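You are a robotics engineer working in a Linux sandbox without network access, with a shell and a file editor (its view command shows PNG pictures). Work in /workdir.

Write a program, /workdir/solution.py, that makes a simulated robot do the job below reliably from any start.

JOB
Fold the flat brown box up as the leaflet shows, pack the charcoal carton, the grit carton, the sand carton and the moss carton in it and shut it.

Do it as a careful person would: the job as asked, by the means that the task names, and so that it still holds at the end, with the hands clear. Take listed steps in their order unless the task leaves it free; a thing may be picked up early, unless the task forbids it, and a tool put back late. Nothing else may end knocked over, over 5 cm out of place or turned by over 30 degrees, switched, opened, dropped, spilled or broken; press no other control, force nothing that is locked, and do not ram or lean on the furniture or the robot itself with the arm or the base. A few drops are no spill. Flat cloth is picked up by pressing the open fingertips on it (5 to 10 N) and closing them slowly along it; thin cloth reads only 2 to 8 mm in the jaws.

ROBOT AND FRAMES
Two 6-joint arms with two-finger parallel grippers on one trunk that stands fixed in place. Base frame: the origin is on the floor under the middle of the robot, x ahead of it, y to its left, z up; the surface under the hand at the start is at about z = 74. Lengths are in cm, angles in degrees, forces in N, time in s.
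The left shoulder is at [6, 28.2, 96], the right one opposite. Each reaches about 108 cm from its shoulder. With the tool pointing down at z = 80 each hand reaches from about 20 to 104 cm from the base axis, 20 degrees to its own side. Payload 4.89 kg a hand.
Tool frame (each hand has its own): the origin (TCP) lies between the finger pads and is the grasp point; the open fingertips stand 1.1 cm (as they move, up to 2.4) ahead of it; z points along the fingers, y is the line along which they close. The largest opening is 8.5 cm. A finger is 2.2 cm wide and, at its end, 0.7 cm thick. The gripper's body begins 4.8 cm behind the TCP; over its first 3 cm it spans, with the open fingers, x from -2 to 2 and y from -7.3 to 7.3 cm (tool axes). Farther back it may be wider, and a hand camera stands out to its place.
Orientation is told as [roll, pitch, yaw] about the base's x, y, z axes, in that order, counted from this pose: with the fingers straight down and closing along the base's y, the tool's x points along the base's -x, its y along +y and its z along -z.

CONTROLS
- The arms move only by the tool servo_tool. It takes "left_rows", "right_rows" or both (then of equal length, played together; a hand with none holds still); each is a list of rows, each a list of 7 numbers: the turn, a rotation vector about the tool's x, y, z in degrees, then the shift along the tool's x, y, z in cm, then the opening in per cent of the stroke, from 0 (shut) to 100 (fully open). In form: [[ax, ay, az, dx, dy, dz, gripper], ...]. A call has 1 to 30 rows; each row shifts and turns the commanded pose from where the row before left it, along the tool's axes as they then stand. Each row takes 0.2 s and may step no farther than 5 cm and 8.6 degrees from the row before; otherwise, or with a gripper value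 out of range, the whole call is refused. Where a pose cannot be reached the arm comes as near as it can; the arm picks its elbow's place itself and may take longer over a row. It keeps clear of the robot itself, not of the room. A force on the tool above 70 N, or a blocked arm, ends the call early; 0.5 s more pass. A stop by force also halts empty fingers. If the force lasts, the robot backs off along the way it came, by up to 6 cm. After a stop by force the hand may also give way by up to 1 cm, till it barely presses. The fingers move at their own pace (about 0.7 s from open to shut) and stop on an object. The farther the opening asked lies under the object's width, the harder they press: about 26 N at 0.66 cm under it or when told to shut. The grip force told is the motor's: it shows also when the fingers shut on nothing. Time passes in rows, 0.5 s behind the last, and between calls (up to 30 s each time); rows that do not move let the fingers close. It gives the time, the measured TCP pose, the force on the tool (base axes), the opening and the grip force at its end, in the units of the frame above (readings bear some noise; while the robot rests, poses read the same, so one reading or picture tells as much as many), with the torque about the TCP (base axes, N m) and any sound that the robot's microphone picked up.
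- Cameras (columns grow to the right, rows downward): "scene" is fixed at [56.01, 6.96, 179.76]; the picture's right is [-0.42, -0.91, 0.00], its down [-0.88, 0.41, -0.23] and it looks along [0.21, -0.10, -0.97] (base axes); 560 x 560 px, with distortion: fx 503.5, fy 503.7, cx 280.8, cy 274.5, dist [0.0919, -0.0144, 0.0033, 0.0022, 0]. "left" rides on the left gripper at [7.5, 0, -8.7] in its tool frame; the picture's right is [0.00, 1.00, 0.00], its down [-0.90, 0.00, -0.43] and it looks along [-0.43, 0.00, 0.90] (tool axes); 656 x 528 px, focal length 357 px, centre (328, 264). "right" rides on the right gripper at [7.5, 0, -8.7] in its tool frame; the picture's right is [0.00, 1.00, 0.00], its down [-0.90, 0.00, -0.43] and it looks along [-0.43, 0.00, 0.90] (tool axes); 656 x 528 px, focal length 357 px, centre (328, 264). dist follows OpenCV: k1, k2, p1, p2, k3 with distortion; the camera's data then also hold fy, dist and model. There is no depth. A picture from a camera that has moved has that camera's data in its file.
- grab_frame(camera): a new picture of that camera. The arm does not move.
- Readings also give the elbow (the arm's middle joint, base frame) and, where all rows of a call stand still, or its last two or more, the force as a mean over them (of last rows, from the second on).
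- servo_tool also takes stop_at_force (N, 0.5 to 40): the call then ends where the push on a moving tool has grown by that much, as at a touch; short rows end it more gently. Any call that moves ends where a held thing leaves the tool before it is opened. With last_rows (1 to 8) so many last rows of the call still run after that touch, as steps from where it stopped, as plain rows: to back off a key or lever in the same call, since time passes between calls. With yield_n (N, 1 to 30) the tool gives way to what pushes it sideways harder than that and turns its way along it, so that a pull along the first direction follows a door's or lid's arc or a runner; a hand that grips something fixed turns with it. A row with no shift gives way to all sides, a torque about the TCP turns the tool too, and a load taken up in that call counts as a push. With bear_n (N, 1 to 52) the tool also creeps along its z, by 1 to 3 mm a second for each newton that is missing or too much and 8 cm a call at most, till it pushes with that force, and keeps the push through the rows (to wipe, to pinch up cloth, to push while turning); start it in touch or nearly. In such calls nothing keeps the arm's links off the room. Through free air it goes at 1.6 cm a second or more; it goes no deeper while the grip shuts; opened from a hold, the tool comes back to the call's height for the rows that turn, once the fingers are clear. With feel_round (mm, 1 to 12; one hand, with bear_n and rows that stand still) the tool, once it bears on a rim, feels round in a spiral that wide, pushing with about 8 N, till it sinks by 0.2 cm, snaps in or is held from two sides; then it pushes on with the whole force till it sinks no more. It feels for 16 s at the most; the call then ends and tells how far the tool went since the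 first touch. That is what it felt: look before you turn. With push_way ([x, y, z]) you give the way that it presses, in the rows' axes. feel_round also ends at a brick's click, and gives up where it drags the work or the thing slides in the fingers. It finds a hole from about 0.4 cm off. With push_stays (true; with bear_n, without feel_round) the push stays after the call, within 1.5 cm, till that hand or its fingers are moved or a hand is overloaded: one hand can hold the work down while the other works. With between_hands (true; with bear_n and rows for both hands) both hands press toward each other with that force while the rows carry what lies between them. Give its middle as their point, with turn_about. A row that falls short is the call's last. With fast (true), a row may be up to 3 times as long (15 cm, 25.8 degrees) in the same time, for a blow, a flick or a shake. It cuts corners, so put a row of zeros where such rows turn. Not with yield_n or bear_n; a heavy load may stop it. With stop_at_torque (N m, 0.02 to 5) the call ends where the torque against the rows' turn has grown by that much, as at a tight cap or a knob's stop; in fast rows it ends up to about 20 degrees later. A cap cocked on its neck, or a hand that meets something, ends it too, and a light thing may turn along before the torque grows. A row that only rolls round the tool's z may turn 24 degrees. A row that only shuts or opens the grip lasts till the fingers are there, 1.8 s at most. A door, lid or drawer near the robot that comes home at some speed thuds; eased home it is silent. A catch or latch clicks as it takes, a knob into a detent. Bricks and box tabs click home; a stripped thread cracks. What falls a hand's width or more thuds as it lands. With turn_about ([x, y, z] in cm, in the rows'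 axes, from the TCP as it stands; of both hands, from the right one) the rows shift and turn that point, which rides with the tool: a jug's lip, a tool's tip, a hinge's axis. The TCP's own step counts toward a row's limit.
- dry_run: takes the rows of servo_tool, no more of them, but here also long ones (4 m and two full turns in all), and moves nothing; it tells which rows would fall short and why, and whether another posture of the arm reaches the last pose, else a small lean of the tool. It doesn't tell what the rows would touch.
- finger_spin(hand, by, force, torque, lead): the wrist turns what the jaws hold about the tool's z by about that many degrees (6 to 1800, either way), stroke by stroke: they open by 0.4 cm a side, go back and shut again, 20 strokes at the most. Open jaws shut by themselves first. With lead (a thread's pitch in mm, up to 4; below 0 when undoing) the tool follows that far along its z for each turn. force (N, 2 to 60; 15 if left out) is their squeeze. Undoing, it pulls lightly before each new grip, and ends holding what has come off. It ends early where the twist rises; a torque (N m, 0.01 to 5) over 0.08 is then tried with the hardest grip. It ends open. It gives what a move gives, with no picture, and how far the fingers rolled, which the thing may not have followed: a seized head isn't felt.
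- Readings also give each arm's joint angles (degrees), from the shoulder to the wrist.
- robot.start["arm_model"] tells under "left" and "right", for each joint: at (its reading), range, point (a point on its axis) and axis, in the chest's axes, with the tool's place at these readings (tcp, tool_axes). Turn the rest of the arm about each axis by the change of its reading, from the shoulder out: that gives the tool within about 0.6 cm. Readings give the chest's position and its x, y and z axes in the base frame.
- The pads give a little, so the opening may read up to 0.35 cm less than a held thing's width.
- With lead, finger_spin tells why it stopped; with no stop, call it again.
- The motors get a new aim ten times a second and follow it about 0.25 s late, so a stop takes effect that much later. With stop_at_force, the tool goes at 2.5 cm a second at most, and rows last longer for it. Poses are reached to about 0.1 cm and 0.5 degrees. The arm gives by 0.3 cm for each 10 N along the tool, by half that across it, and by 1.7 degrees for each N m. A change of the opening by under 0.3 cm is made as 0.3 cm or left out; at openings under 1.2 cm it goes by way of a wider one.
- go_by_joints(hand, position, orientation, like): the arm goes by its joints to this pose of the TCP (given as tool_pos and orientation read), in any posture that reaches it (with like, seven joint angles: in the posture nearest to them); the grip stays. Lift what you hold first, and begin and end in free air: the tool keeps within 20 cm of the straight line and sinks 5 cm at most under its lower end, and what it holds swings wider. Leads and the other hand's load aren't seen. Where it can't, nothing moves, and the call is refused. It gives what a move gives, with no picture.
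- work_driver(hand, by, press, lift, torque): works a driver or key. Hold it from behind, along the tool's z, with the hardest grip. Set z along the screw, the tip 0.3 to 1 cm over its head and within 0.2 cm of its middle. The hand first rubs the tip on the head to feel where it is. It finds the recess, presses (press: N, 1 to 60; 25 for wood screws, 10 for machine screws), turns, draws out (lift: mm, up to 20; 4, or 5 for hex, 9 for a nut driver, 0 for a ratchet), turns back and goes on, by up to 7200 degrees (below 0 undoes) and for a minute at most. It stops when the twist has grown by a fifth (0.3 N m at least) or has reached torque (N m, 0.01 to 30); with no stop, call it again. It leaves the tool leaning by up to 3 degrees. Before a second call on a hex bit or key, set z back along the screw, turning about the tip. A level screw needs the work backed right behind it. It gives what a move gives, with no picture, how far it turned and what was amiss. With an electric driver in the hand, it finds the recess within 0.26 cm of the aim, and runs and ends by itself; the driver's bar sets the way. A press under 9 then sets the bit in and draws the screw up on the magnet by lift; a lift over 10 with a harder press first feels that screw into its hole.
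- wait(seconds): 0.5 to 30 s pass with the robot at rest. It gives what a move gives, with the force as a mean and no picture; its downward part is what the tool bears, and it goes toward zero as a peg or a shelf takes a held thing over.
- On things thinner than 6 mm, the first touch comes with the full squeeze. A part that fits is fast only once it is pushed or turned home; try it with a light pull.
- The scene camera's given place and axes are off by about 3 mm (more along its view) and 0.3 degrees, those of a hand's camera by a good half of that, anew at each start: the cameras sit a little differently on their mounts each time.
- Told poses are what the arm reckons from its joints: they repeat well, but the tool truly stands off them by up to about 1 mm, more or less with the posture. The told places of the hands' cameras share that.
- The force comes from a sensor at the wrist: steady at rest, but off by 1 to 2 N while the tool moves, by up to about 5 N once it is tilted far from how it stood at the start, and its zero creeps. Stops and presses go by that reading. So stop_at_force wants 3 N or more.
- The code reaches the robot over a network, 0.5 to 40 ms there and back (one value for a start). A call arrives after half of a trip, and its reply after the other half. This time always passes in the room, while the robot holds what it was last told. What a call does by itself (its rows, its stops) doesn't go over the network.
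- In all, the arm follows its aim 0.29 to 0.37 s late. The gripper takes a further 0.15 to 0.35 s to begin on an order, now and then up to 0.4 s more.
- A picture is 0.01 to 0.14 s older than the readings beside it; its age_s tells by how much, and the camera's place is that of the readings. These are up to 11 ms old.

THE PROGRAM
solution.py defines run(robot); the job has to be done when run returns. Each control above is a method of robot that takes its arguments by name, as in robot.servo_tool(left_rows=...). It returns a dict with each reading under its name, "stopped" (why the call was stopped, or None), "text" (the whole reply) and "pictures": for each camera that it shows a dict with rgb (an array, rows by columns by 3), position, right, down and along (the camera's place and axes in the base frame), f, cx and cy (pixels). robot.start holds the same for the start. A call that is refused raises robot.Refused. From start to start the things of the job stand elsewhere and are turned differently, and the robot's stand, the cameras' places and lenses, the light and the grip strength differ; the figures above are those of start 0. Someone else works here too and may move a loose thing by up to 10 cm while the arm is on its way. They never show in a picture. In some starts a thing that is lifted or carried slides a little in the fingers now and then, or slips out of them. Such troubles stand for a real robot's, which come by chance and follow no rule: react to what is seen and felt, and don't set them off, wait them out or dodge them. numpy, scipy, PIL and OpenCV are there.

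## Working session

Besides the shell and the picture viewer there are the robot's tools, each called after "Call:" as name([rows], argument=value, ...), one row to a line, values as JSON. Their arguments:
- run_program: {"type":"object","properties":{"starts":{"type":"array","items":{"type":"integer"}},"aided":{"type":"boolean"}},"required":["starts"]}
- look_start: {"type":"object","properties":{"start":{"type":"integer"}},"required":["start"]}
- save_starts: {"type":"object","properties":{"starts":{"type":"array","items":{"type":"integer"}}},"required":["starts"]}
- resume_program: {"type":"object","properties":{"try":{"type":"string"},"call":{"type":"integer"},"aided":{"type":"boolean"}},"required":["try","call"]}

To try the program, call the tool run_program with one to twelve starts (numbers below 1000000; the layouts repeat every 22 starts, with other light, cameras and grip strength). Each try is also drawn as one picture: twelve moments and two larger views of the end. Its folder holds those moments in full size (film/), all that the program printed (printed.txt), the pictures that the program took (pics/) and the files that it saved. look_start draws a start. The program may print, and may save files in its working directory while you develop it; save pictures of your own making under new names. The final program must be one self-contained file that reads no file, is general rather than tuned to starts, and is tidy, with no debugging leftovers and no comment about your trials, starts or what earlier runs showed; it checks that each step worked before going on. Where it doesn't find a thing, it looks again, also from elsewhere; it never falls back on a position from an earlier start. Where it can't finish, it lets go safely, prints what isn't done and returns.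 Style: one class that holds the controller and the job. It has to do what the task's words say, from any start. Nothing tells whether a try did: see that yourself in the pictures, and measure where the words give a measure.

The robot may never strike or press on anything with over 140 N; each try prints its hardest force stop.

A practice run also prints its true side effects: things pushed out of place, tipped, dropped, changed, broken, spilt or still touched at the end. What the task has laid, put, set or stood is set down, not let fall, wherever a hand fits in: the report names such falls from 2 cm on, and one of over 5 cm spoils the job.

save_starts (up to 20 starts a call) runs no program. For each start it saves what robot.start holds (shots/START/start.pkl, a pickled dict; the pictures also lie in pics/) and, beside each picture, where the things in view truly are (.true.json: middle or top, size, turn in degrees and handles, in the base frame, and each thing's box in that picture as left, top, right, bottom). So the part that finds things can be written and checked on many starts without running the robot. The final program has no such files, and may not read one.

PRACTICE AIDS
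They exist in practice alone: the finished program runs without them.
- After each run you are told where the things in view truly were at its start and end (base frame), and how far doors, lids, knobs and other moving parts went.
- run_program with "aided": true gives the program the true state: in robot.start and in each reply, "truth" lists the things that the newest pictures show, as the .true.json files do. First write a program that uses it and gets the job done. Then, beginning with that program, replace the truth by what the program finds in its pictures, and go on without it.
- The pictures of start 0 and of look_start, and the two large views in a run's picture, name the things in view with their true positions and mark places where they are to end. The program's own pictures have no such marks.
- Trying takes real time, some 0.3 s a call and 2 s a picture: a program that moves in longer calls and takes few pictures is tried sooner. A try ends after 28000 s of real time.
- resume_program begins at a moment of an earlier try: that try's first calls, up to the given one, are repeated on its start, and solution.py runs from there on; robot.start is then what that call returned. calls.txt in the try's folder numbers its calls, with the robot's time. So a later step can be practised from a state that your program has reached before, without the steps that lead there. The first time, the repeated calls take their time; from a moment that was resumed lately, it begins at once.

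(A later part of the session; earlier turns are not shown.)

```bash
cd /workdir/dev && ls && wc -l p*.py && cat mk.sh && cat p1.py p3.py
```

```text
a.png
allmock.sh
b.png
cl.sh
common.py
data.py
dbg.py
ed.py
kin.py
last.sh
leaf.png
m0.png
m1.png
m2.png
m3.png
mk.sh
mock.py
mont.py
old
p1.py
p2.py
p3.py
p4.py
p5.py
p6.py
p7.py
r.png
res.py
show.py
sm.sh
t.py
tab.py
vt.py
x1.py
x2.py
x3.py
  116 p1.py
  275 p2.py
  145 p3.py
   62 p4.py
  158 p5.py
  232 p6.py
   80 p7.py
 1068 total
#!/bin/bash
cd /workdir/dev; cat p1.py p3.py p2.py p4.py $(ls p[5-9].py 2>/dev/null) > ../solution.py; [ -n "$1" ] && cat dbg.py $1 >> ../solution.py; python3 -m py_compile ../solution.py
"""Fold the flat brown box as its leaflet shows, pack the four cartons in it and shut it.

Places on the box are given in the box frame: the origin lies on the table under the middle of
the box's floor, u points away from the robot, v from the lid to the front wall and z up.
Lengths are in cm, angles in degrees and forces in N.
"""
from itertools import product

import cv2
import numpy as np
from scipy.optimize import linear_sum_assignment
from scipy.spatial.transform import Rotation

TABLE = 74.0
UP = np.array([0.0, 0.0, 1.0])
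FRONT, BACK = (0, 1), (0, -1)
HANDS = ("left", "right")
CAMERAS = ("left", "right", "scene")
TOOL_DOWN = np.diag([-1.0, 1.0, -1.0])
STROKE = 8.5
STAY = [(None, None, None)]
SHOULDER = {"left": (6.0, 42.0, 96.0), "right": (6.0, -42.0, 96.0)}
# Balls round a hand's camera, finger links, body and wrist: (middle in the tool frame, radius).
HAND_PARTS = [((8, 0, -9.7), 2.5), ((0, 5.5, -7), 2), ((0, -5.5, -7), 2), ((0, 0, -14), 4.3), ((0, 0, -25), 4.5)]

# The top view that pictures are resampled to: rows run along x, columns along y.
CELL = 0.25
GRID = np.stack(np.meshgrid(np.arange(50, 112, CELL), np.arange(-78, 52, CELL), indexing="ij"), -1)

CARTON = np.array([6.2, 4.4, 2.1])
# Each carton's colour as (blueness, greenness), and its place in the box, in packing order.
CARTON_COLOUR = {"charcoal": (0.05, 0.0), "grit": (0.9, 0.05), "sand": (-1.2, 0.55), "moss": (0.0, 0.5)}
CARTON_SLOT = {"charcoal": (3.3, -3.8), "grit": (-3.3, -3.8), "sand": (3.3, 3.3), "moss": (-3.3, 3.3)}

# Each panel: the panel it hangs on, the way it points when flat, and its corners as
# (distance that way, place along the crease). The first corner lies on the crease.
CARD, FLUTE = 0.3, 0.76
SIDE = [(8.65, -8.35), (13.95, -8.35), (13.95, 8.35), (8.65, 8.35)]
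EAR = np.array([(8.35, 8.95), (14.2, 8.95), (14.2, 12.75), (12.25, 13.8), (8.35, 13.8)])
WALL = [(8.65, -8.7), (13.95, -8.7), (13.95, 8.7), (8.65, 8.7)]
WING = [(8.25, -14.6), (11.2, -16.4), (12.7, -19.7), (12.7, -27.9), (8.25, -29.5)]
PANELS = {
    "floor": (None, FRONT, [(-8.65, -8.65), (8.65, -8.65), (8.65, 8.65), (-8.65, 8.65)]),
    "near side": ("floor", (-1, 0), SIDE),
    "far side": ("floor", (1, 0), SIDE),
    "near back ear": ("near side", BACK, EAR * (1, -1)),
    "far back ear": ("far side", BACK, EAR),
    "near front ear": ("near side", FRONT, EAR * (1, -1)),
    "far front ear": ("far side", FRONT, EAR),
    "front wall": ("floor", FRONT, WALL),
    "wall top": ("front wall", FRONT, [(13.95, -8.4), (14.65, -8.3), (14.65, 8.3), (13.95, 8.4)]),
    "inner wall": ("wall top", FRONT, [(14.65, -8.3), (19.7, -8.1), (19.7, 8.1), (14.65, 8.3)]),
    "back wall": ("floor", BACK, WALL),
    "lid": ("back wall", BACK, [(13.95, -8.25), (30.25, -8.25), (30.25, 8.25), (13.95, 8.25)]),
    "near wing": ("lid", (-1, 0), WING),
    "far wing": ("lid", (1, 0), WING),
    "flap": ("lid", BACK, [(30.25, -7.7), (34.75, -6.5), (34.75, 6.5), (30.25, 7.7)]),
}
COVER = ("back wall", "lid", "near wing", "far wing", "flap")
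TRAY = tuple(name for name in PANELS if name not in COVER)


def vec(x, y, z=0.0):
    return np.array([x, y, z], float)


def sin(angle):
    return np.sin(np.radians(angle))


def cos(angle):
    return np.cos(np.radians(angle))


def wrap(angle, period=360):
    return (angle + period / 2) % period - period / 2


def turn(axis, angle):
    return Rotation.from_rotvec(np.asarray(axis, float) * angle, degrees=True).as_matrix()


def tool(yaw, lean=0, toward=FRONT):
    """Axes of a tool that points down, is turned by yaw and leans its body toward a direction."""
    return turn((-toward[1], toward[0], 0), lean) @ turn(UP, yaw) @ TOOL_DOWN


def placed(points, place):
    """Points of a thing that stands on the table at place = (x, y, yaw), in the base frame."""
    return np.asarray(points, float) @ turn(UP, place[2]).T + (place[0], place[1], TABLE)


def apart(a, b):
    """The distance between two places on the table."""
    return np.hypot(a[0] - b[0], a[1] - b[1])


def block(u, v, z=(0.0,)):
    return np.array([(a, b, c) for a in u for b in v for c in z], float)


CARTON_SOLID = block((-0.5, 0.5), (-0.5, 0.5), (0, 1)) * CARTON
# The ways to hold the card down: the hand, its spot and its axes, and from where the other hand looks on.
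HOLDS = {
    "floor from the front": ("left", (0, 2), tool(-90, 38), (0, -22, 24), tool(90)),
    "floor from the back": ("right", (0, -3.5), tool(90, 35, BACK), (1, 18, 20), tool(0)),
    "back wall": ("right", (0, -13), tool(90, 30, BACK), (0, 10, 20), tool(0)),
    "lid": ("left", (0, -21.5), tool(0, 42), (0, -33, 20), tool(90)),
}
# Where the fingers work round the front of the flat blank, in the box frame.
FINGER_ROOM = [block((-18, 18), (-10, 16.5)), block((-9.5, 9.5), (0, 21)), block((-3, 3), (0, 24))]


class BoxPacker:
    """The arms' controller, the eyes and the job."""

    def __init__(self, robot):
        self.robot = robot
        self.reading = robot.start
        self.aim = {hand: self.pose(hand) for hand in HANDS}
        self.opening = {hand: float(np.clip(self.width(hand), 0, STROKE)) for hand in HANDS}
        self.pressing = None
        self.mount_error = {camera: np.zeros(6) for camera in CAMERAS}
        self.box = np.array([80.0, -10.0, 0.0])
        self.creases = {}
        self.clicks = 0
        self.cartons = {}
        self.packed = {}
        self.mat_near = self.mat_left = self.bench = None

    # ------------------------------------------------------------------ moving

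    def pose(self, hand):
        axes = Rotation.from_euler("xyz", self.reading[hand + "_orientation"], degrees=True).as_matrix()
        return np.array(self.reading[hand + "_tool_pos"], float), axes @ TOOL_DOWN

    def width(self, hand):
        return self.reading[hand + "_width"]

    def force(self, hand):
        """The force on a tool, in the box's axes."""
        return turn(UP, -self.box[2]) @ self.reading[hand + "_force"]

    @staticmethod
    def tip_length(opening):
        return np.interp(opening, [1.7, 3.4, 4.7, 6.0, 7.2, 8.5], [2.38, 2.3, 2.13, 1.88, 1.52, 1.06])

    def tip(self, hand):
        """The middle of a hand's fingertips, in the box frame."""
        position, axes = self.pose(hand)
        return self.to_box(position + axes[:, 2] * self.tip_length(self.width(hand)))

    def to_box(self, point):
        return (point - vec(*self.box[:2], TABLE)) @ turn(UP, self.box[2])

    def at(self, point, axes, opening=0.0, facing=None, thick=0.66):
        """The waypoint that puts the fingertips at a point of the box frame.

        With facing, they just touch the plane through the point that faces that way.
        """
        point = vec(*point)
        if facing is not None:
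            point = point + vec(*facing) * (abs(axes.T @ vec(*facing)) @ (1.1, thick, 0))
        return placed(point - axes[:, 2] * self.tip_length(opening), self.box), turn(UP, self.box[2]) @ axes, opening

    def over(self, hand, goal, height=10):
        """Waypoints that go up till the fingertips are at that height, across, and down to the goal.

        A wide turn goes by way of the wrist's middle.
        """
        poses = self.aim[hand], goal[:2]
        here, there = (self.within_reach(hand, vec(*p[:2], max(p[2], TABLE + 2.4 + height)), axes) for p, axes in poses)
        yaws = [np.degrees(np.arctan2(-axes[0, 1], axes[1, 1])) for _, axes in poses]
        axes = tool(np.mean(yaws))
        halfway = [(self.within_reach(hand, (here + there) / 2, axes), axes, goal[2])] * int(np.ptp(yaws) > 150)
        return [(here, None, None), *halfway, (there, *goal[1:]), goal]

    def within_reach(self, hand, position, axes):
        """A position in free air, drawn toward the shoulder as far as the arm needs it to be."""
        inward = vec(*SHOULDER[hand][:2], position[2]) - position
        return position + inward / np.linalg.norm(inward) * 1.2 * max(0, 1.5 - self.spare_reach(hand, position, axes))

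    def rows(self, hand, waypoints, step):
        """Rows through (position, axes, opening) waypoints; None keeps a part as it was."""
        (position, axes), opening, rows = self.aim[hand], self.opening[hand], []
        for goal in waypoints:
            target, target_axes, opening = (old if new is None else new for old, new in zip((position, axes, opening), goal))
            spin = Rotation.from_matrix(axes.T @ target_axes).as_rotvec(degrees=True)
            count = max(1, int(np.ceil(max(np.linalg.norm(target - position) / step, np.linalg.norm(spin) / 8.4))))
            shift = (target - position) / count
            for _ in range(count):
                row = [*map(float, spin / count), *map(float, axes.T @ shift), float(100 * opening / STROKE)]
                position, axes = position + shift, axes @ turn(spin, 1 / count)
                rows.append((row, position, axes, opening))
        return rows

    def move(self, step=4.5, left=None, right=None, **options):
        """Take one hand or both through waypoints. Tells whether they went all the way."""
        plan = {hand: self.rows(hand, way, step) for hand, way in zip(HANDS, (left, right)) if way}
        length = max(map(len, plan.values()))
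        for rows in plan.values():
            rows += [([0.0] * 6 + rows[-1][0][6:], *rows[-1][1:])] * (length - len(rows))
        for first in range(0, length, 30):
            part = {hand: rows[first:first + 30] for hand, rows in plan.items()}
            self.reading = self.robot.servo_tool(
                **{hand + "_rows": [row[0] for row in rows] for hand, rows in part.items()}, **options)
            self.clicks += sum(line.count("click") for line in self.reading["text"].splitlines() if "heard" in line)
            arrived = not self.reading["stopped"]
            for hand, rows in part.items():
                _, position, axes, self.opening[hand] = rows[-1]
                give = 0.8 + 0.06 * np.linalg.norm(self.force(hand))
                short = np.linalg.norm(self.pose(hand)[0] - position) > give
                self.aim[hand] = self.pose(hand) if short or self.reading["stopped"] else (position, axes)
                arrived = arrived and not short
            if not arrived:
                return False
        return True

    def go(self, hand, waypoints, step=4.5, **options):
        """Take a hand through waypoints on which nothing should stop it."""
        if not self.move(step, **{hand: waypoints}, **options):
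            raise RuntimeError(f"the {hand} hand was held up ({self.reading['stopped'] or 'out of reach'})")

    def go_both(self, left, right, step=4.5):
        if not self.move(step, left, right):
            raise RuntimeError(f"the hands were held up ({self.reading['stopped'] or 'out of reach'})")

    def press(self, hold):
        """Pin the card to the table with the shut fingertips, and keep it so."""
        hand, spot, axes = HOLDS[hold][:3]
        self.go(hand, self.over(hand, self.at((*spot, 2), axes, facing=UP), 17))
        self.go(hand, [self.at((*spot, 0.6), axes, facing=UP)])
        self.move(**{hand: STAY * 5}, bear_n=35, push_stays=True, push_way=list(map(float, self.aim[hand][1].T @ -UP)))
        self.aim[hand], self.pressing = self.pose(hand), hold
        if self.force(hand)[2] < 20:
            raise RuntimeError(f"the {hand} hand got no hold on the card")

    def release(self):
        """End a press. The arm has given under it, so it first has to unbend."""
        if self.pressing:
            hand, self.pressing = HOLDS[self.pressing][0], None
            position, axes = self.aim[hand]
            self.aim[hand] = (position - 1.8 * UP, axes)
            self.move(1.2, **{hand: [(position + 6 * UP, None, None)] + STAY})
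            self.aim[hand] = self.pose(hand)

    @staticmethod
    def forearm_end(hand, position, axes):
        """Where an arm's forearm ends for a pose of its tool."""
        wrist = position - 24.25 * axes[:, 2]
        x, y = wrist[:2] - SHOULDER[hand][:2]
        offset = 13.7 * np.sign(SHOULDER[hand][1])
        pan = np.degrees(np.arctan2(y, x) + np.arcsin(offset / np.hypot(x, y)))
        aside = vec(-sin(pan), cos(pan))
        link = np.cross(axes[:, 2], aside)
        return wrist - 10 * link / np.linalg.norm(link) + offset * aside

    def spare_reach(self, hand, position, axes):
        """How much farther an arm could stretch than it has to for a pose of its tool."""
        return 81.7 - np.linalg.norm(self.forearm_end(hand, position, axes) - SHOULDER[hand])
```

```bash
cd /workdir/dev && cat p2.py
```

```text
    # ------------------------------------------------------------------ seeing

    def look(self, *cameras):
        pictures = [self.analyse(self.robot.grab_frame(camera=c)["pictures"][c], c) for c in cameras]
        return [self.remount(p, self.mount_error[p["camera"]]) for p in pictures]

    @staticmethod
    def remount(picture, error):
        """The picture with its camera shifted along, and turned about, the camera's own axes."""
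        axes = np.array([picture["right"], picture["down"], picture["along"]], float)
        right, down, along = axes @ turn(error[3:] @ axes, 1).T
        return dict(picture, position=picture["position"] + error[:3] @ axes, right=right, down=down, along=along)

    def analyse(self, picture, camera):
        """Add to a picture what each pixel's colour says: card or mat, and carton or not."""
        rgb = cv2.GaussianBlur(np.asarray(picture["rgb"], np.float32), (0, 0), 0.7) + 4
        red, green, blue = np.moveaxis(np.log(rgb), -1, 0)
        blueness, greenness, bright = blue - red, green - (red + blue) / 2, rgb.max(-1)
        clear = np.ones(bright.shape, np.float32)
        if camera in HANDS:
            rows, columns = np.indices(bright.shape)
            below = (rows - picture["cy"]) / picture["f"] - 0.18 + 0.043 * self.tip_length(self.width(camera))
            aside = abs(columns - picture["cx"]) / picture["f"] - self.width(camera) / 28 + 0.02
            clear[(below > 0.45) | ((below > 0) & (aside > 0) & (aside < 0.16 + 1.6 * below))] = 0
        mat = (blueness > 0.07) & (blueness < 0.7) & (abs(greenness - 0.06) < 0.15) & (bright > 40) & (clear > 0)
        mat_bright = np.percentile(bright[mat], 85) if mat.any() else 170
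        if mat.any():
            # The mat tells the camera's colour cast, and how much a bright exposure has washed the colours out.
            gain = np.interp(np.median(bright[mat]), (110, 200), (1, 1.8))
            blueness = 0.3 + gain * (blueness - np.median(blueness[mat]))
            greenness = 0.06 + gain * (greenness - np.median(greenness[mat]))
        grey = (blueness < 0.15) | (bright > 1.15 * mat_bright) | (blueness < 0.255) & (bright < 0.4 * mat_bright)
        carton = (greenness > np.where(blueness < -0.7, 0.22, 0.3)) | (blueness > 0.54) | (blueness > -0.22) & grey
        carton = cv2.morphologyEx(carton.astype(np.float32), cv2.MORPH_OPEN, np.ones((3, 3), np.uint8))
        warmth = np.clip(-(blueness + 0.08) / 0.4, -1, 1) * (greenness < 0.3) * (bright > 24)
        return dict(picture, camera=camera, smooth=rgb, clear=clear, warmth=(warmth * clear).astype(np.float32),
                    mat=mat * (1 - carton), carton=(2 * carton - 1) * clear, colour=np.dstack([blueness, greenness]))

    @staticmethod
    def project(picture, points):
        """Pixels and depths of points of the base frame."""
        axes = np.array([picture["right"], picture["down"], picture["along"]], float)
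        x, y, depth = np.moveaxis((points - np.asarray(picture["position"], float)) @ axes.T, -1, 0)
        x, y = x / np.maximum(depth, 0.5), y / np.maximum(depth, 0.5)
        if picture.get("dist") is not None:
            k1, k2, p1, p2, k3 = picture["dist"]
            r = np.minimum(x * x + y * y, 1.5)
            k = 1 + k1 * r + k2 * r ** 2 + k3 * r ** 3
            x, y = x * k + 2 * p1 * x * y + p2 * (r + 2 * x * x), y * k + 2 * p2 * x * y + p1 * (r + 2 * y * y)
        pixels = np.stack([picture["cx"] + picture["f"] * x, picture["cy"] + picture.get("fy", picture["f"]) * y], -1)
        return pixels.astype(np.float32), depth

    @staticmethod
    def sample(layer, pixels):
        pixels = pixels.astype(np.float32)
        return cv2.remap(layer, pixels[..., 0], pixels[..., 1], cv2.INTER_LINEAR)

    def top_view(self, picture, layer, height=0.0):
        points = np.dstack([GRID, np.full(GRID.shape[:2], TABLE + height)])
        return self.sample(picture[layer], self.project(picture, points)[0])

    @staticmethod
    def footprint(solids):
        """The cells of the top view that convex solids cover."""
        cover = np.zeros(GRID.shape[:2], np.uint8)
        for solid in solids:
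            corners = np.round((solid[:, :2] - GRID[0, 0]) / CELL).astype(np.int32)
            cv2.fillConvexPoly(cover, cv2.convexHull(corners[:, ::-1].copy()), 1)
        return cover

    def outline(self, picture, solids):
        """Points along the outline that convex solids show in a picture, and its outward normals."""
        cover = np.zeros(picture["clear"].shape, np.uint8)
        points, normals = [np.zeros((0, 3))], [np.zeros((0, 2))]
        for solid in solids:
            pixels, depth = self.project(picture, solid)
            if depth.min() < 2:
                return points[0], normals[0]
            hull = cv2.convexHull(pixels, returnPoints=False)[:, 0]
            cv2.fillConvexPoly(cover, np.round(pixels[hull]).astype(np.int32), 1)
            for a, b in zip(hull, np.roll(hull, -1)):
                count = int(np.linalg.norm(solid[b] - solid[a]) / 0.45)
                along = pixels[b] - pixels[a]
                if count > 2 and np.linalg.norm(along) > 5:
                    points.append(np.linspace(solid[a], solid[b], count + 1)[1:-1])
                    normals.append(np.tile((along[1], -along[0]) / np.linalg.norm(along), (count - 1, 1)))
        points, normals = np.vstack(points), np.vstack(normals)
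        if not len(points):
            return points, normals
        beside = (self.project(picture, points)[0] + 2.5 * normals)[None]
        keep = (self.sample(cover, beside)[0] == 0) & (self.sample(picture["clear"], beside)[0] > 0.9)
        return points[keep], normals[keep]

    def edges(self, picture, layer, solids, reach):
        """Where the layer falls from positive to negative within reach of the solids' outline.

        Gives the points that have such an edge, their normals, the edges' offsets in pixels, and
        how many points of the outline are in view.
        """
        points, normals = self.outline(picture, solids)
        if not len(points):
            return points, normals, np.zeros(0), 0
        pixels, depth = self.project(picture, points)
        span = int(np.clip(reach * picture["f"] / np.median(depth), 2, 30))
        steps = np.arange(-span - 4, span + 4.1, 0.5)
        profile = self.sample(picture[layer], pixels[:, None] + steps[:, None] * normals[:, None])
        windows = np.lib.stride_tricks.sliding_window_view(profile, 17, axis=1)
        inside, outside = windows[..., :6].mean(-1), windows[..., -6:].mean(-1)
        fall = windows[..., 4:8].mean(-1) - windows[..., 9:13].mean(-1)
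        score = fall * (inside > 0.35) * (outside < -0.55) * (1 - 0.3 * abs(steps[8:-8]) / span)
        offset, found = steps[8:-8][score.argmax(1)], score.max(1) > 0.4
        across = offset[:, None] + np.arange(-3, 3.1, 0.5)
        colours = self.sample(picture["smooth"], pixels[:, None] + across[..., None] * normals[:, None])
        colours -= 0.8 * colours.mean(-1, keepdims=True)
        slope = np.maximum(np.einsum("nkc,nc->nk", np.diff(colours, axis=1), colours[:, -1] - colours[:, 0]), 1e-3) ** 2
        offset = offset + slope @ np.arange(-2.75, 2.8, 0.5) / slope.sum(1)
        return points[found], normals[found], offset[found], len(points)

    def misfit(self, picture, layer, solids, place, reach):
        """How far a thing's outline lies off a picture's edges, point by point.

        Also gives how that changes with the thing's place and with the camera's, each point's
        weight, and how many points of the outline are in view.
        """
        points, normals, offset, seen = self.edges(picture, layer, [placed(s, place) for s in solids], reach)
        pixels, depth = self.project(picture, points)
        scale = picture["f"] / depth
        axes = [picture["right"], picture["down"], picture["along"]]
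        ways = [vec(1, 0), vec(0, 1), np.radians(np.cross(UP, points - vec(*place[:2])))]
        ways += [-axis for axis in axes] + [np.radians(np.cross(points - picture["position"], axis)) for axis in axes]
        slope = [((self.project(picture, points + 0.1 * way)[0] - pixels) * normals).sum(1) * 10 / scale for way in ways]
        return offset / scale, np.stack(slope, 1), np.minimum(scale / 9, 1) ** 3, seen

    @staticmethod
    def solve(miss, slope, weight, reach, stiffness):
        """The change that best removes the misses, with little heed to those that stand out."""
        change = np.zeros(len(stiffness))
        for tolerance in np.geomspace(reach, 0.15, 6):
            trust = weight / (1 + ((miss - slope @ change) / tolerance) ** 2) ** 2
            change = np.linalg.solve((slope.T * trust) @ slope + np.diag(stiffness), slope.T @ (trust * miss))
        return change

    def fit(self, pictures, layer, solids, place, reaches):
        """Move a thing's place till its outline lies on the pictures' edges.

        Gives the place, the number of outline points that agree and their share of those in view.
        """
        place, agree, seen = np.array(place, float), 0, [0]
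        for reach in reaches:
            *parts, seen = zip(*[self.misfit(p, layer, solids, place, reach) for p in pictures])
            miss, slope, weight = map(np.concatenate, parts)
            change = self.solve(miss, slope[:, :3], weight, reach, (0.02, 0.02, 1e-4))
            agree = int((abs(miss - slope[:, :3] @ change) < 0.3).sum())
            place += change
        return place, agree, agree / max(sum(seen), 1)

    def calibrate(self, pictures):
        """Work out how the cameras really sit on their mounts, from several views of the box at rest."""
        solids, parts = list(self.panels(self.creases).values()), []
        for picture in pictures:
            miss, slope, weight, _ = self.misfit(picture, "warmth", solids, self.box, 1.2)
            mounts = [slope[:, 3:] * (camera == picture["camera"]) for camera in CAMERAS]
            parts.append((miss, np.hstack([slope[:, :3], *mounts]), weight))
        change = self.solve(*map(np.concatenate, zip(*parts)), 1.5, [1e-4] * 3 + [0.7] * 12 + [0.2] * 6)
        self.box = self.box + change[:3]
        for camera, error in zip(CAMERAS, change[3:].reshape(3, 6)):
            self.mount_error[camera] = self.mount_error[camera] + error

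    @staticmethod
    def panels(angles):
        """The corners of each panel in the box frame, with the creases bent by these angles."""
        frames, solids = {None: (np.eye(3), np.zeros(3))}, {}
        for name, (parent, way, corners) in PANELS.items():
            out = vec(*way)
            crease = out * corners[0][0] + UP * CARD / 2
            bend = turn(np.cross(out, UP), angles.get(name, 0))
            axes, origin = frames[parent]
            axes, origin = frames[name] = axes @ bend, origin + axes @ (crease - bend @ crease)
            flat = [out * d + abs(np.cross(out, UP)) * s + UP * z for z in (0, CARD) for d, s in corners]
            solids[name] = np.array(flat) @ axes.T + origin
        return solids

    def search_box(self, pictures, solids, guess, yaws):
        """The place at which the box's shape covers the most card and has the most mat around it."""
        on_mat = GRID[..., 0] > self.mat_near + 0.5
        views = [self.top_view(p, "warmth") for p in pictures]
        views = [(view * (abs(view) > 0.6) * on_mat)[::2, ::2].astype(np.float32) for view in views]
        anchor = np.round((guess[:2] - GRID[0, 0]) / CELL / 2).astype(int)
        best = (-np.inf, guess)
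        for yaw in yaws:
            score = 0
            for picture, view in zip(pictures, views):
                eye = np.asarray(picture["position"], float)
                rays = [placed(s, (*guess[:2], yaw)) - eye for s in solids]
                shape = self.footprint([eye + r * (TABLE - eye[2]) / np.minimum(r[:, 2:], -3) for r in rays])[::2, ::2]
                kernel = 3.0 * shape - 2.0 * cv2.dilate(shape, np.ones((9, 9), np.uint8))
                score = score + cv2.filter2D(view, -1, kernel, anchor=(int(anchor[1]), int(anchor[0])),
                                             borderType=cv2.BORDER_CONSTANT)
            if score.max() > best[0]:
                best = (score.max(), np.array([*GRID[::2, ::2][np.unravel_index(score.argmax(), score.shape)], yaw]))
        return best[1]

    def measure_mat(self, pictures):
        """Find the mat's near and left edges. Tells whether enough of it is in view."""
        mat = np.max([self.top_view(p, "mat") for p in pictures], 0) > 0.5
        mat = cv2.morphologyEx(mat.astype(np.uint8), cv2.MORPH_OPEN, np.ones((5, 5), np.uint8))
        _, labels, stats, _ = cv2.connectedComponentsWithStats(mat)
        mat = mat * (stats[labels, cv2.CC_STAT_AREA] * CELL ** 2 > 300)
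        rows, columns = np.flatnonzero(mat.sum(1) * CELL > 15), np.flatnonzero(mat.sum(0) * CELL > 15)
        if not len(rows) or not len(columns):
            return False
        self.mat_near, self.mat_left = GRID[rows[0], 0, 0], GRID[0, columns[-1], 1]
        return True

    def stands(self, picture, name):
        """Whether a folded panel stands square: the flutes of its cut top edge show where they should.

        The flap's edge runs along the flutes, so it is told by the mat that shows where it lay.
        """
        if name == "flap":
            bed = placed(block(np.arange(-4, 6), (-34.3, -33.8, -33.3)), self.box)
            return self.sample(picture["warmth"], self.project(picture, bed)[0][None]).mean() < -0.3
        solid = self.panels(self.creases)[name]
        start, end = solid[solid[:, 2] > solid[:, 2].max() - 0.01].reshape(2, 2, 3).mean(0)
        way, along = (end - start) / apart(start, end), np.arange(0, min(apart(start, end), 8), 0.08)
        beside = start + block(*[np.arange(-1.4, 1.5, 0.1)] * 2)[..., None] * np.cross(UP, way)
        lines = np.linspace(beside[:, 0], beside[:, 1] + along[-1] * way, len(along), axis=1)
        shade = np.log(20 + self.sample(picture["smooth"][..., 0], self.project(picture, placed(lines, self.box))[0]))
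        window = np.hanning(len(along)) / np.hanning(len(along)).sum()
        shade = shade - (shade @ window)[:, None]
        ripple = abs((shade * window) @ np.exp(2j * np.pi * along / FLUTE))
        self.score = (ripple / np.sqrt(shade ** 2 @ window + 0.003)).max()
        return self.score > 0.4

    def blot(self, picture, layer, solids, value):
        """The picture with a layer set to a value wherever the solids show."""
        blotted = picture[layer].copy()
        for solid in solids:
            pixels, depth = self.project(picture, solid)
            if depth.min() > 2:
                cv2.fillConvexPoly(blotted, np.round(cv2.convexHull(pixels)).astype(np.int32), value)
        return {**picture, layer: blotted}

    def hide_packed(self, picture):
        """The picture without the packed cartons, so that their neighbours do not run into them."""
        return self.blot(picture, "carton", [placed(CARTON_SOLID * 1.07 + CARD * UP, p) for p in self.packed.values()], -1)

    def fit_carton(self, picture, place):
        """A carton's exact place, its colour and the share of its outline that shows; None if none is there."""
        solid = CARTON_SOLID + UP * CARD * self.in_box(place)
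        place, agree, share = self.fit([picture], "carton", [solid], place, (1.2, 0.7, 0.4))
        top = placed(block(np.linspace(-2.8, 2.8, 9), np.linspace(-1.9, 1.9, 7), (CARTON[2],)), place)
        pixels = self.project(picture, top)[0][None]
        colours = self.sample(picture["colour"], pixels)[self.sample(picture["carton"], pixels) > 0.5]
        return (place, np.median(colours, 0), share) if agree >= 18 and share > 0.55 and len(colours) > 25 else None

    def spot_cartons(self, picture):
        """The carton-shaped things on the mat in one picture, as fit_carton gives them."""
        view = self.top_view(picture, "carton", CARTON[2] / 2)
        x, y = np.meshgrid(*[np.arange(-6.5, 6.6, CELL)] * 2, indexing="ij")
        yaws, scores = np.arange(-90, 90, 15), []
        for yaw in yaws:
            out = np.maximum(abs(x * cos(yaw) + y * sin(yaw)) - CARTON[0] / 2, abs(y * cos(yaw) - x * sin(yaw)) - CARTON[1] / 2)
            body, ring = out < 0, (out > 0.5) & (out < 1.5)
            scores.append(cv2.filter2D(view, -1, body / body.sum() - ring / ring.sum(), borderType=cv2.BORDER_CONSTANT))
        score = np.max(scores, 0) * (GRID[..., 0] > self.mat_near - 2) * (GRID[..., 1] < self.mat_left + 5)
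        found = []
        for _ in range(7):
            cell = np.unravel_index(score.argmax(), score.shape)
            if score[cell] < 1.0:
                break
            found.append(self.fit_carton(picture, (*GRID[cell], yaws[np.argmax([s[cell] for s in scores])])))
            score[np.linalg.norm(GRID - GRID[cell], axis=-1) < 4] = 0
        return [carton for carton in found if carton]
```

```bash
cd /workdir/dev && cat p4.py p5.py
```

```text
    def survey(self, round_=0):
        """Pictures of the whole mat with both hands high above it, from other places in later rounds."""
        x, left, right = [(74, 20, -26), (66, 32, -26), (78, 10, -26), (60, 22, -26)][round_ % 4]
        spots = [self.within_reach(hand, vec(x, self.box[1] + y, 114), tool(0)) for hand, y in zip(HANDS, (left, right))]
        self.go_both(*[self.over(hand, (spot, tool(0), STROKE), 14) + STAY for hand, spot in zip(HANDS, spots)])
        return self.look(*CAMERAS)

    def see_box(self, pictures, spread=10):
        """Update the box's place by the panels that lie flat, or by the finished tray. Tells whether it was found."""
        if self.pressing == "lid":
            solids = {name: solid for name, solid in self.panels({**self.creases, "back wall": 0}).items() if name in COVER}
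        else:
            solids = self.panels(self.creases)
        marks = [solid for name, solid in solids.items() if solid[:, 2].max() < 1 or self.clicks and name in TRAY]
        walls = [placed(solid, self.box) for solid in solids.values() if solid[:, 2].max() > 1 and not self.clicks]
        rough = self.search_box(pictures, solids.values(), self.box, self.box[2] + np.arange(-spread, spread + 1, 5))
        pictures = [self.blot(picture, "clear", walls, 0) for picture in pictures]
        fits = [self.fit(pictures, "warmth", marks, start, (2, 1, 0.5)) for start in (self.box, rough)]
        place, agree, _ = max(fits, key=lambda found: found[1])
        if agree >= 45:
            self.box = place
        return agree >= 45

    def see_cartons(self, pictures):
        """Update the places of the cartons that are not packed yet. Tells whether all were found."""
        groups = []
        for picture in pictures:
            for place, colour, share in self.spot_cartons(self.hide_packed(picture)):
                group = next((g for g in groups if apart(g[0][0], place) < 2.5), None)
                if group is None:
                    groups.append(group := [])
                group.append((place, colour, share * (1 if picture["camera"] in HANDS else 0.6)))
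        groups = [group for group in groups if sum(share for _, _, share in group) > 0.72]
        names = [name for name in CARTON_COLOUR if name not in self.packed]
        cost = np.array([[min(np.linalg.norm((colour - CARTON_COLOUR[name]) * (1, 2)) for _, colour, _ in group)
                          - 0.5 * sum(share for _, _, share in group) for group in groups] for name in names])
        self.cartons = {names[i]: max(groups[j], key=lambda sighting: sighting[2])[0]
                        for i, j in zip(*linear_sum_assignment(cost.reshape(len(names), len(groups))))}
        return len(self.cartons) == len(names)

    def find_things(self, first_round=0):
        """Find the box and every carton that is not packed yet. Gives the pictures that showed them."""
        for round_ in range(first_round, first_round + 5):
            pictures = self.survey(round_)
            if self.mat_near is None and not self.measure_mat(pictures[:2]):
                continue
            if self.see_box(pictures, spread=15 if self.creases else 50) and self.see_cartons(pictures):
                return pictures
        raise RuntimeError("the box and the cartons were not all found")

    def get_bearings(self):
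        """Find everything, then view the blank with the wrists turned both ways to true the cameras."""
        pictures = self.find_things()
        for yaw in (-40, 95):
            self.go_both(*[[(vec(71, self.box[1] + y, 101), tool(side * yaw), 0.0)] + STAY
                           for y, side in ((20, -1), (-20, 1))])
            pictures += self.look(*HANDS)
        self.calibrate(pictures)
        x = self.mat_near + 7
        left_hand_limit = -22 + 0.7 * max(0, x - 69)
        self.bench = np.array([x, max(self.box[1] - 3, left_hand_limit), 0])

    # ------------------------------------------------------------------ handling cartons

    def in_box(self, place):
        return bool(abs(self.to_box(vec(*place[:2]))[:2]).max() < 8.65)

    def slot(self, name):
        return np.array([*placed(vec(*CARTON_SLOT[name]), self.box)[:2], self.box[2] + 90])

    def room(self, solids):
        """Each cell's distance from the nearest of the solids."""
        return cv2.distanceTransform(1 - self.footprint(solids), cv2.DIST_L2, 5) * CELL

    def grasp_position(self, place, axes, span):
        height = 0.7 + 1.1 * abs(axes[2, 0]) + CARD * self.in_box(place)
        return vec(*place[:2], TABLE + height) - axes[:, 2] * self.tip_length(span)

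    def can_work(self, hand, place, axes, span):
        """Whether a hand reaches a carton so, with its wrist in range and off the things beside the mat."""
        position = self.grasp_position(place, axes, span)
        parts = [(position + axes @ point, radius) for point, radius in HAND_PARTS]
        parts.append((self.forearm_end(hand, position, axes) + vec(0, 2), 4.5))
        return (min(self.spare_reach(hand, position + rise * UP, axes) for rise in (0, 3)) > 1.1
                and axes[0, 0] < cos(24) * np.linalg.norm(axes[:2, 0])
                and all(z - r > TABLE + 2.8 for (_, _, z), r in parts)
                and all(np.hypot(max(self.mat_left + 10 - y, 0), max(z - TABLE - 16, 0)) > r + 1.3 for (_, y, z), r in parts)
                and (hand == "left" or place[1] < self.box[1] + 18))

    def grasps(self, name):
        """The ways to take a carton, each as its cost and (hand, axes, span between the fingers)."""
        place = self.cartons[name]
        walls = [placed(s, self.box) for s in self.panels(self.creases).values() if s[:, 2].min() < 3 < s[:, 2].max()]
        room = self.room(walls + [placed(CARTON_SOLID, p) for p in self.other_cartons(name)])
        options = []
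        for hand, quarter, lean in product(HANDS, range(4), range(-48, 49, 2)):
            yaw, span = wrap(place[2] + 90 * quarter), CARTON[1 - quarter % 2]
            axes = tool(yaw, lean, (cos(yaw), sin(yaw)))
            if self.can_work(hand, place, axes, span):
                fingers = placed(block((-1.3, 0, 1.3), (-span / 2 - 1.7, span / 2 + 1.7)), (*place[:2], yaw))
                gap = self.sample(room, (fingers[None, :, 1::-1] - GRID[0, 0, ::-1]) / CELL).min()
                cost = abs(lean) + abs(yaw) / 20 + 25 * (quarter % 2) + 12 * (hand == "right") + 200 * max(0, 0.5 - gap)
                options.append((cost, (hand, axes, span)))
        if not options:
            raise RuntimeError(f"the {name} carton is out of reach")
        return sorted(options, key=lambda option: option[0])

    def other_cartons(self, name):
        return [place for other, place in {**self.cartons, **self.packed}.items() if other != name]

    def pick(self, name, hand, axes, span):
        """Check from close by that a carton is still there, and grip it. Tells whether it is held."""
        place, opening = self.cartons[name], span + 1.8
        hover = self.within_reach(hand, self.grasp_position(place, axes, span) - 10 * axes[:, 2], axes)
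        self.go(hand, self.over(hand, (hover, axes, opening), 18) + STAY)
        seen = self.fit_carton(self.hide_packed(self.look(hand)[0]), place)
        if seen is None or apart(seen[0], place) > 1.5:
            return False
        self.cartons[name] = seen[0]
        axes = turn(UP, seen[0][2] - place[2]) @ axes
        position = self.grasp_position(seen[0], axes, span)
        self.go(hand, [(position + (5.5 if self.in_box(place) else 2.5) * UP, axes, None)])
        if not self.move(**{hand: [(position, None, None)]}, step=0.5, stop_at_force=7):
            return False
        self.move(**{hand: [(None, None, span - 1.0)] + STAY})
        return abs(self.width(hand) - span + 0.1) < 0.4

    def carry(self, hand, axes, span, place, goal):
        """Take a held carton from a place to a goal, no higher than it has to be, and set it down.

        Tells whether the fingers may open: the carton is down, or it is no longer in them.
        """
        twist = goal[2] - place[2]
        start, end = self.grasp_position(place, axes, span), self.grasp_position(goal, turn(UP, twist) @ axes, span)
        gate = end
        if self.in_box(goal) and not self.in_box(start):
            gate = end + (vec(0, 11) if hand == "left" else vec(8, 0))
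        track = np.vstack([np.linspace(start, gate, int(max(apart(start, gate) / 3, abs(twist) / 8)) + 2),
                           np.linspace(gate, end, 5)[1:]])
        twists = np.minimum(np.arange(len(track)) / (len(track) - 5), 1) * twist
        rises = np.interp(abs(self.to_box(track)[:, :2]).max(1), (14.5, 16), (7, 3.2))
        way = [(self.within_reach(hand, p + rise * UP, turn(UP, by) @ axes), turn(UP, by) @ axes, None)
               for p, rise, by in zip(track, rises, twists)]
        if self.move(**{hand: way}):
            self.move(**{hand: [(end - 0.15 * UP, None, None)]}, step=0.5, stop_at_force=4)
        return self.width(hand) < span - 0.6 or self.pose(hand)[0][2] < end[2] + 1.3

    def let_go(self, hand):
        self.move(**{hand: [(None, None, min(STROKE, max(self.opening[hand], self.width(hand) + 1.1)))] + STAY})
        position, axes = self.aim[hand]
        self.go(hand, [(position + 3 * UP, None, None), (self.within_reach(hand, position + 7 * UP, axes), None, None)])

    def shift_carton(self, name, grasp, goal):
        hand, axes, span = grasp
        lookout = self.aim["right"]
        if hand == "right":
            self.go("left", [(self.aim["left"][0] + vec(0, 14), None, None)])
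        if self.pick(name, hand, axes, span):
            place = self.cartons[name]
            if not self.carry(hand, self.aim[hand][1], span, place, goal):
                self.carry(hand, self.aim[hand][1], span, goal, place)
        self.let_go(hand)
        if hand == "right":
            self.go(hand, self.over(hand, (*lookout, None), 14))

    def free_spot(self, name, grasp, keep_clear):
        """The nearest place on the mat for a carton that is clear of everything and within easy reach."""
        hand, axes, span = grasp
        place = self.cartons[name]
        x, y = GRID[..., 0], GRID[..., 1]
        margin = np.minimum.reduce([self.room(keep_clear) - 5, x - self.mat_near - 3.5, self.mat_left - 1 - y,
                                    self.room([placed(CARTON_SOLID, p) for p in self.other_cartons(name)]) - 6])
        cost = np.hypot(x - place[0], y - place[1]) + 30 * np.maximum(-margin, 0)
        cost[np.hypot(x - SHOULDER[hand][0], y - SHOULDER[hand][1]) > 88] = np.inf
        for cell, twist in product(np.argsort(cost, None)[:5000:20], (0, 30, -30)):
            spot = np.array([x.flat[cell], y.flat[cell], place[2] + twist])
            if margin.flat[cell] > -1.8 and self.can_work(hand, spot, turn(UP, twist) @ axes, span):
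                return spot
        raise RuntimeError(f"there is no room to put the {name} carton aside")

    def clear_bench(self):
        """Put aside the cartons that lie where the blank and the fingers are going."""
        for _ in range(10):
            blank = self.panels({}).values()
            swept = [placed(s, p) for p in np.linspace(self.box, self.bench, 12) for s in blank]
            swept += [placed(s, self.bench) for s in FINGER_ROOM]
            cover = self.footprint(swept)
            in_way = [n for n, p in self.cartons.items() if (cover & self.footprint([placed(CARTON_SOLID, p)])).sum() > 12]
            if not in_way:
                return
            name = max(in_way, key=lambda n: self.cartons[n][1])
            _, grasp = self.grasps(name)[0]
            self.shift_carton(name, grasp, self.free_spot(name, grasp, swept))
            self.find_things()
        raise RuntimeError("the cartons could not be moved out of the blank's way")

    def plan_packing(self, name):
        """The grasp and the goal of a carton's next move: its place in the box, or a handier spot outside."""
        place, slot, options = self.cartons[name], self.slot(name), self.grasps(name)
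        twist = wrap(slot[2] - place[2], 180)
        for (cost, (hand, axes, span)), by in product(options, (twist, wrap(twist + 180))):
            handy = cost < options[0][0] + 40 and span == CARTON[1] and axes[2, 2] < -cos(21)
            if handy and self.can_work(hand, slot, turn(UP, by) @ axes, span):
                return (hand, axes, span), np.array([*slot[:2], place[2] + by])
        return options[0][1], self.free_spot(name, options[0][1], [placed(block((-12, 12), (-35, 12)), self.box)])

    def pack(self):
        """Lay the cartons in the box, two by two, and look after each move whether it lies right."""
        self.find_things()
        for name in CARTON_SLOT:
            for attempt in range(8):
                place, slot = self.cartons[name], self.slot(name)
                if apart(place, slot) < 0.9 and abs(wrap(slot[2] - place[2], 180)) < 12:
                    break
                self.shift_carton(name, *self.plan_packing(name))
                self.find_things(max(0, attempt - 1))
            else:
                raise RuntimeError(f"the {name} carton could not be laid in the box")
            self.packed[name] = self.cartons.pop(name)
```

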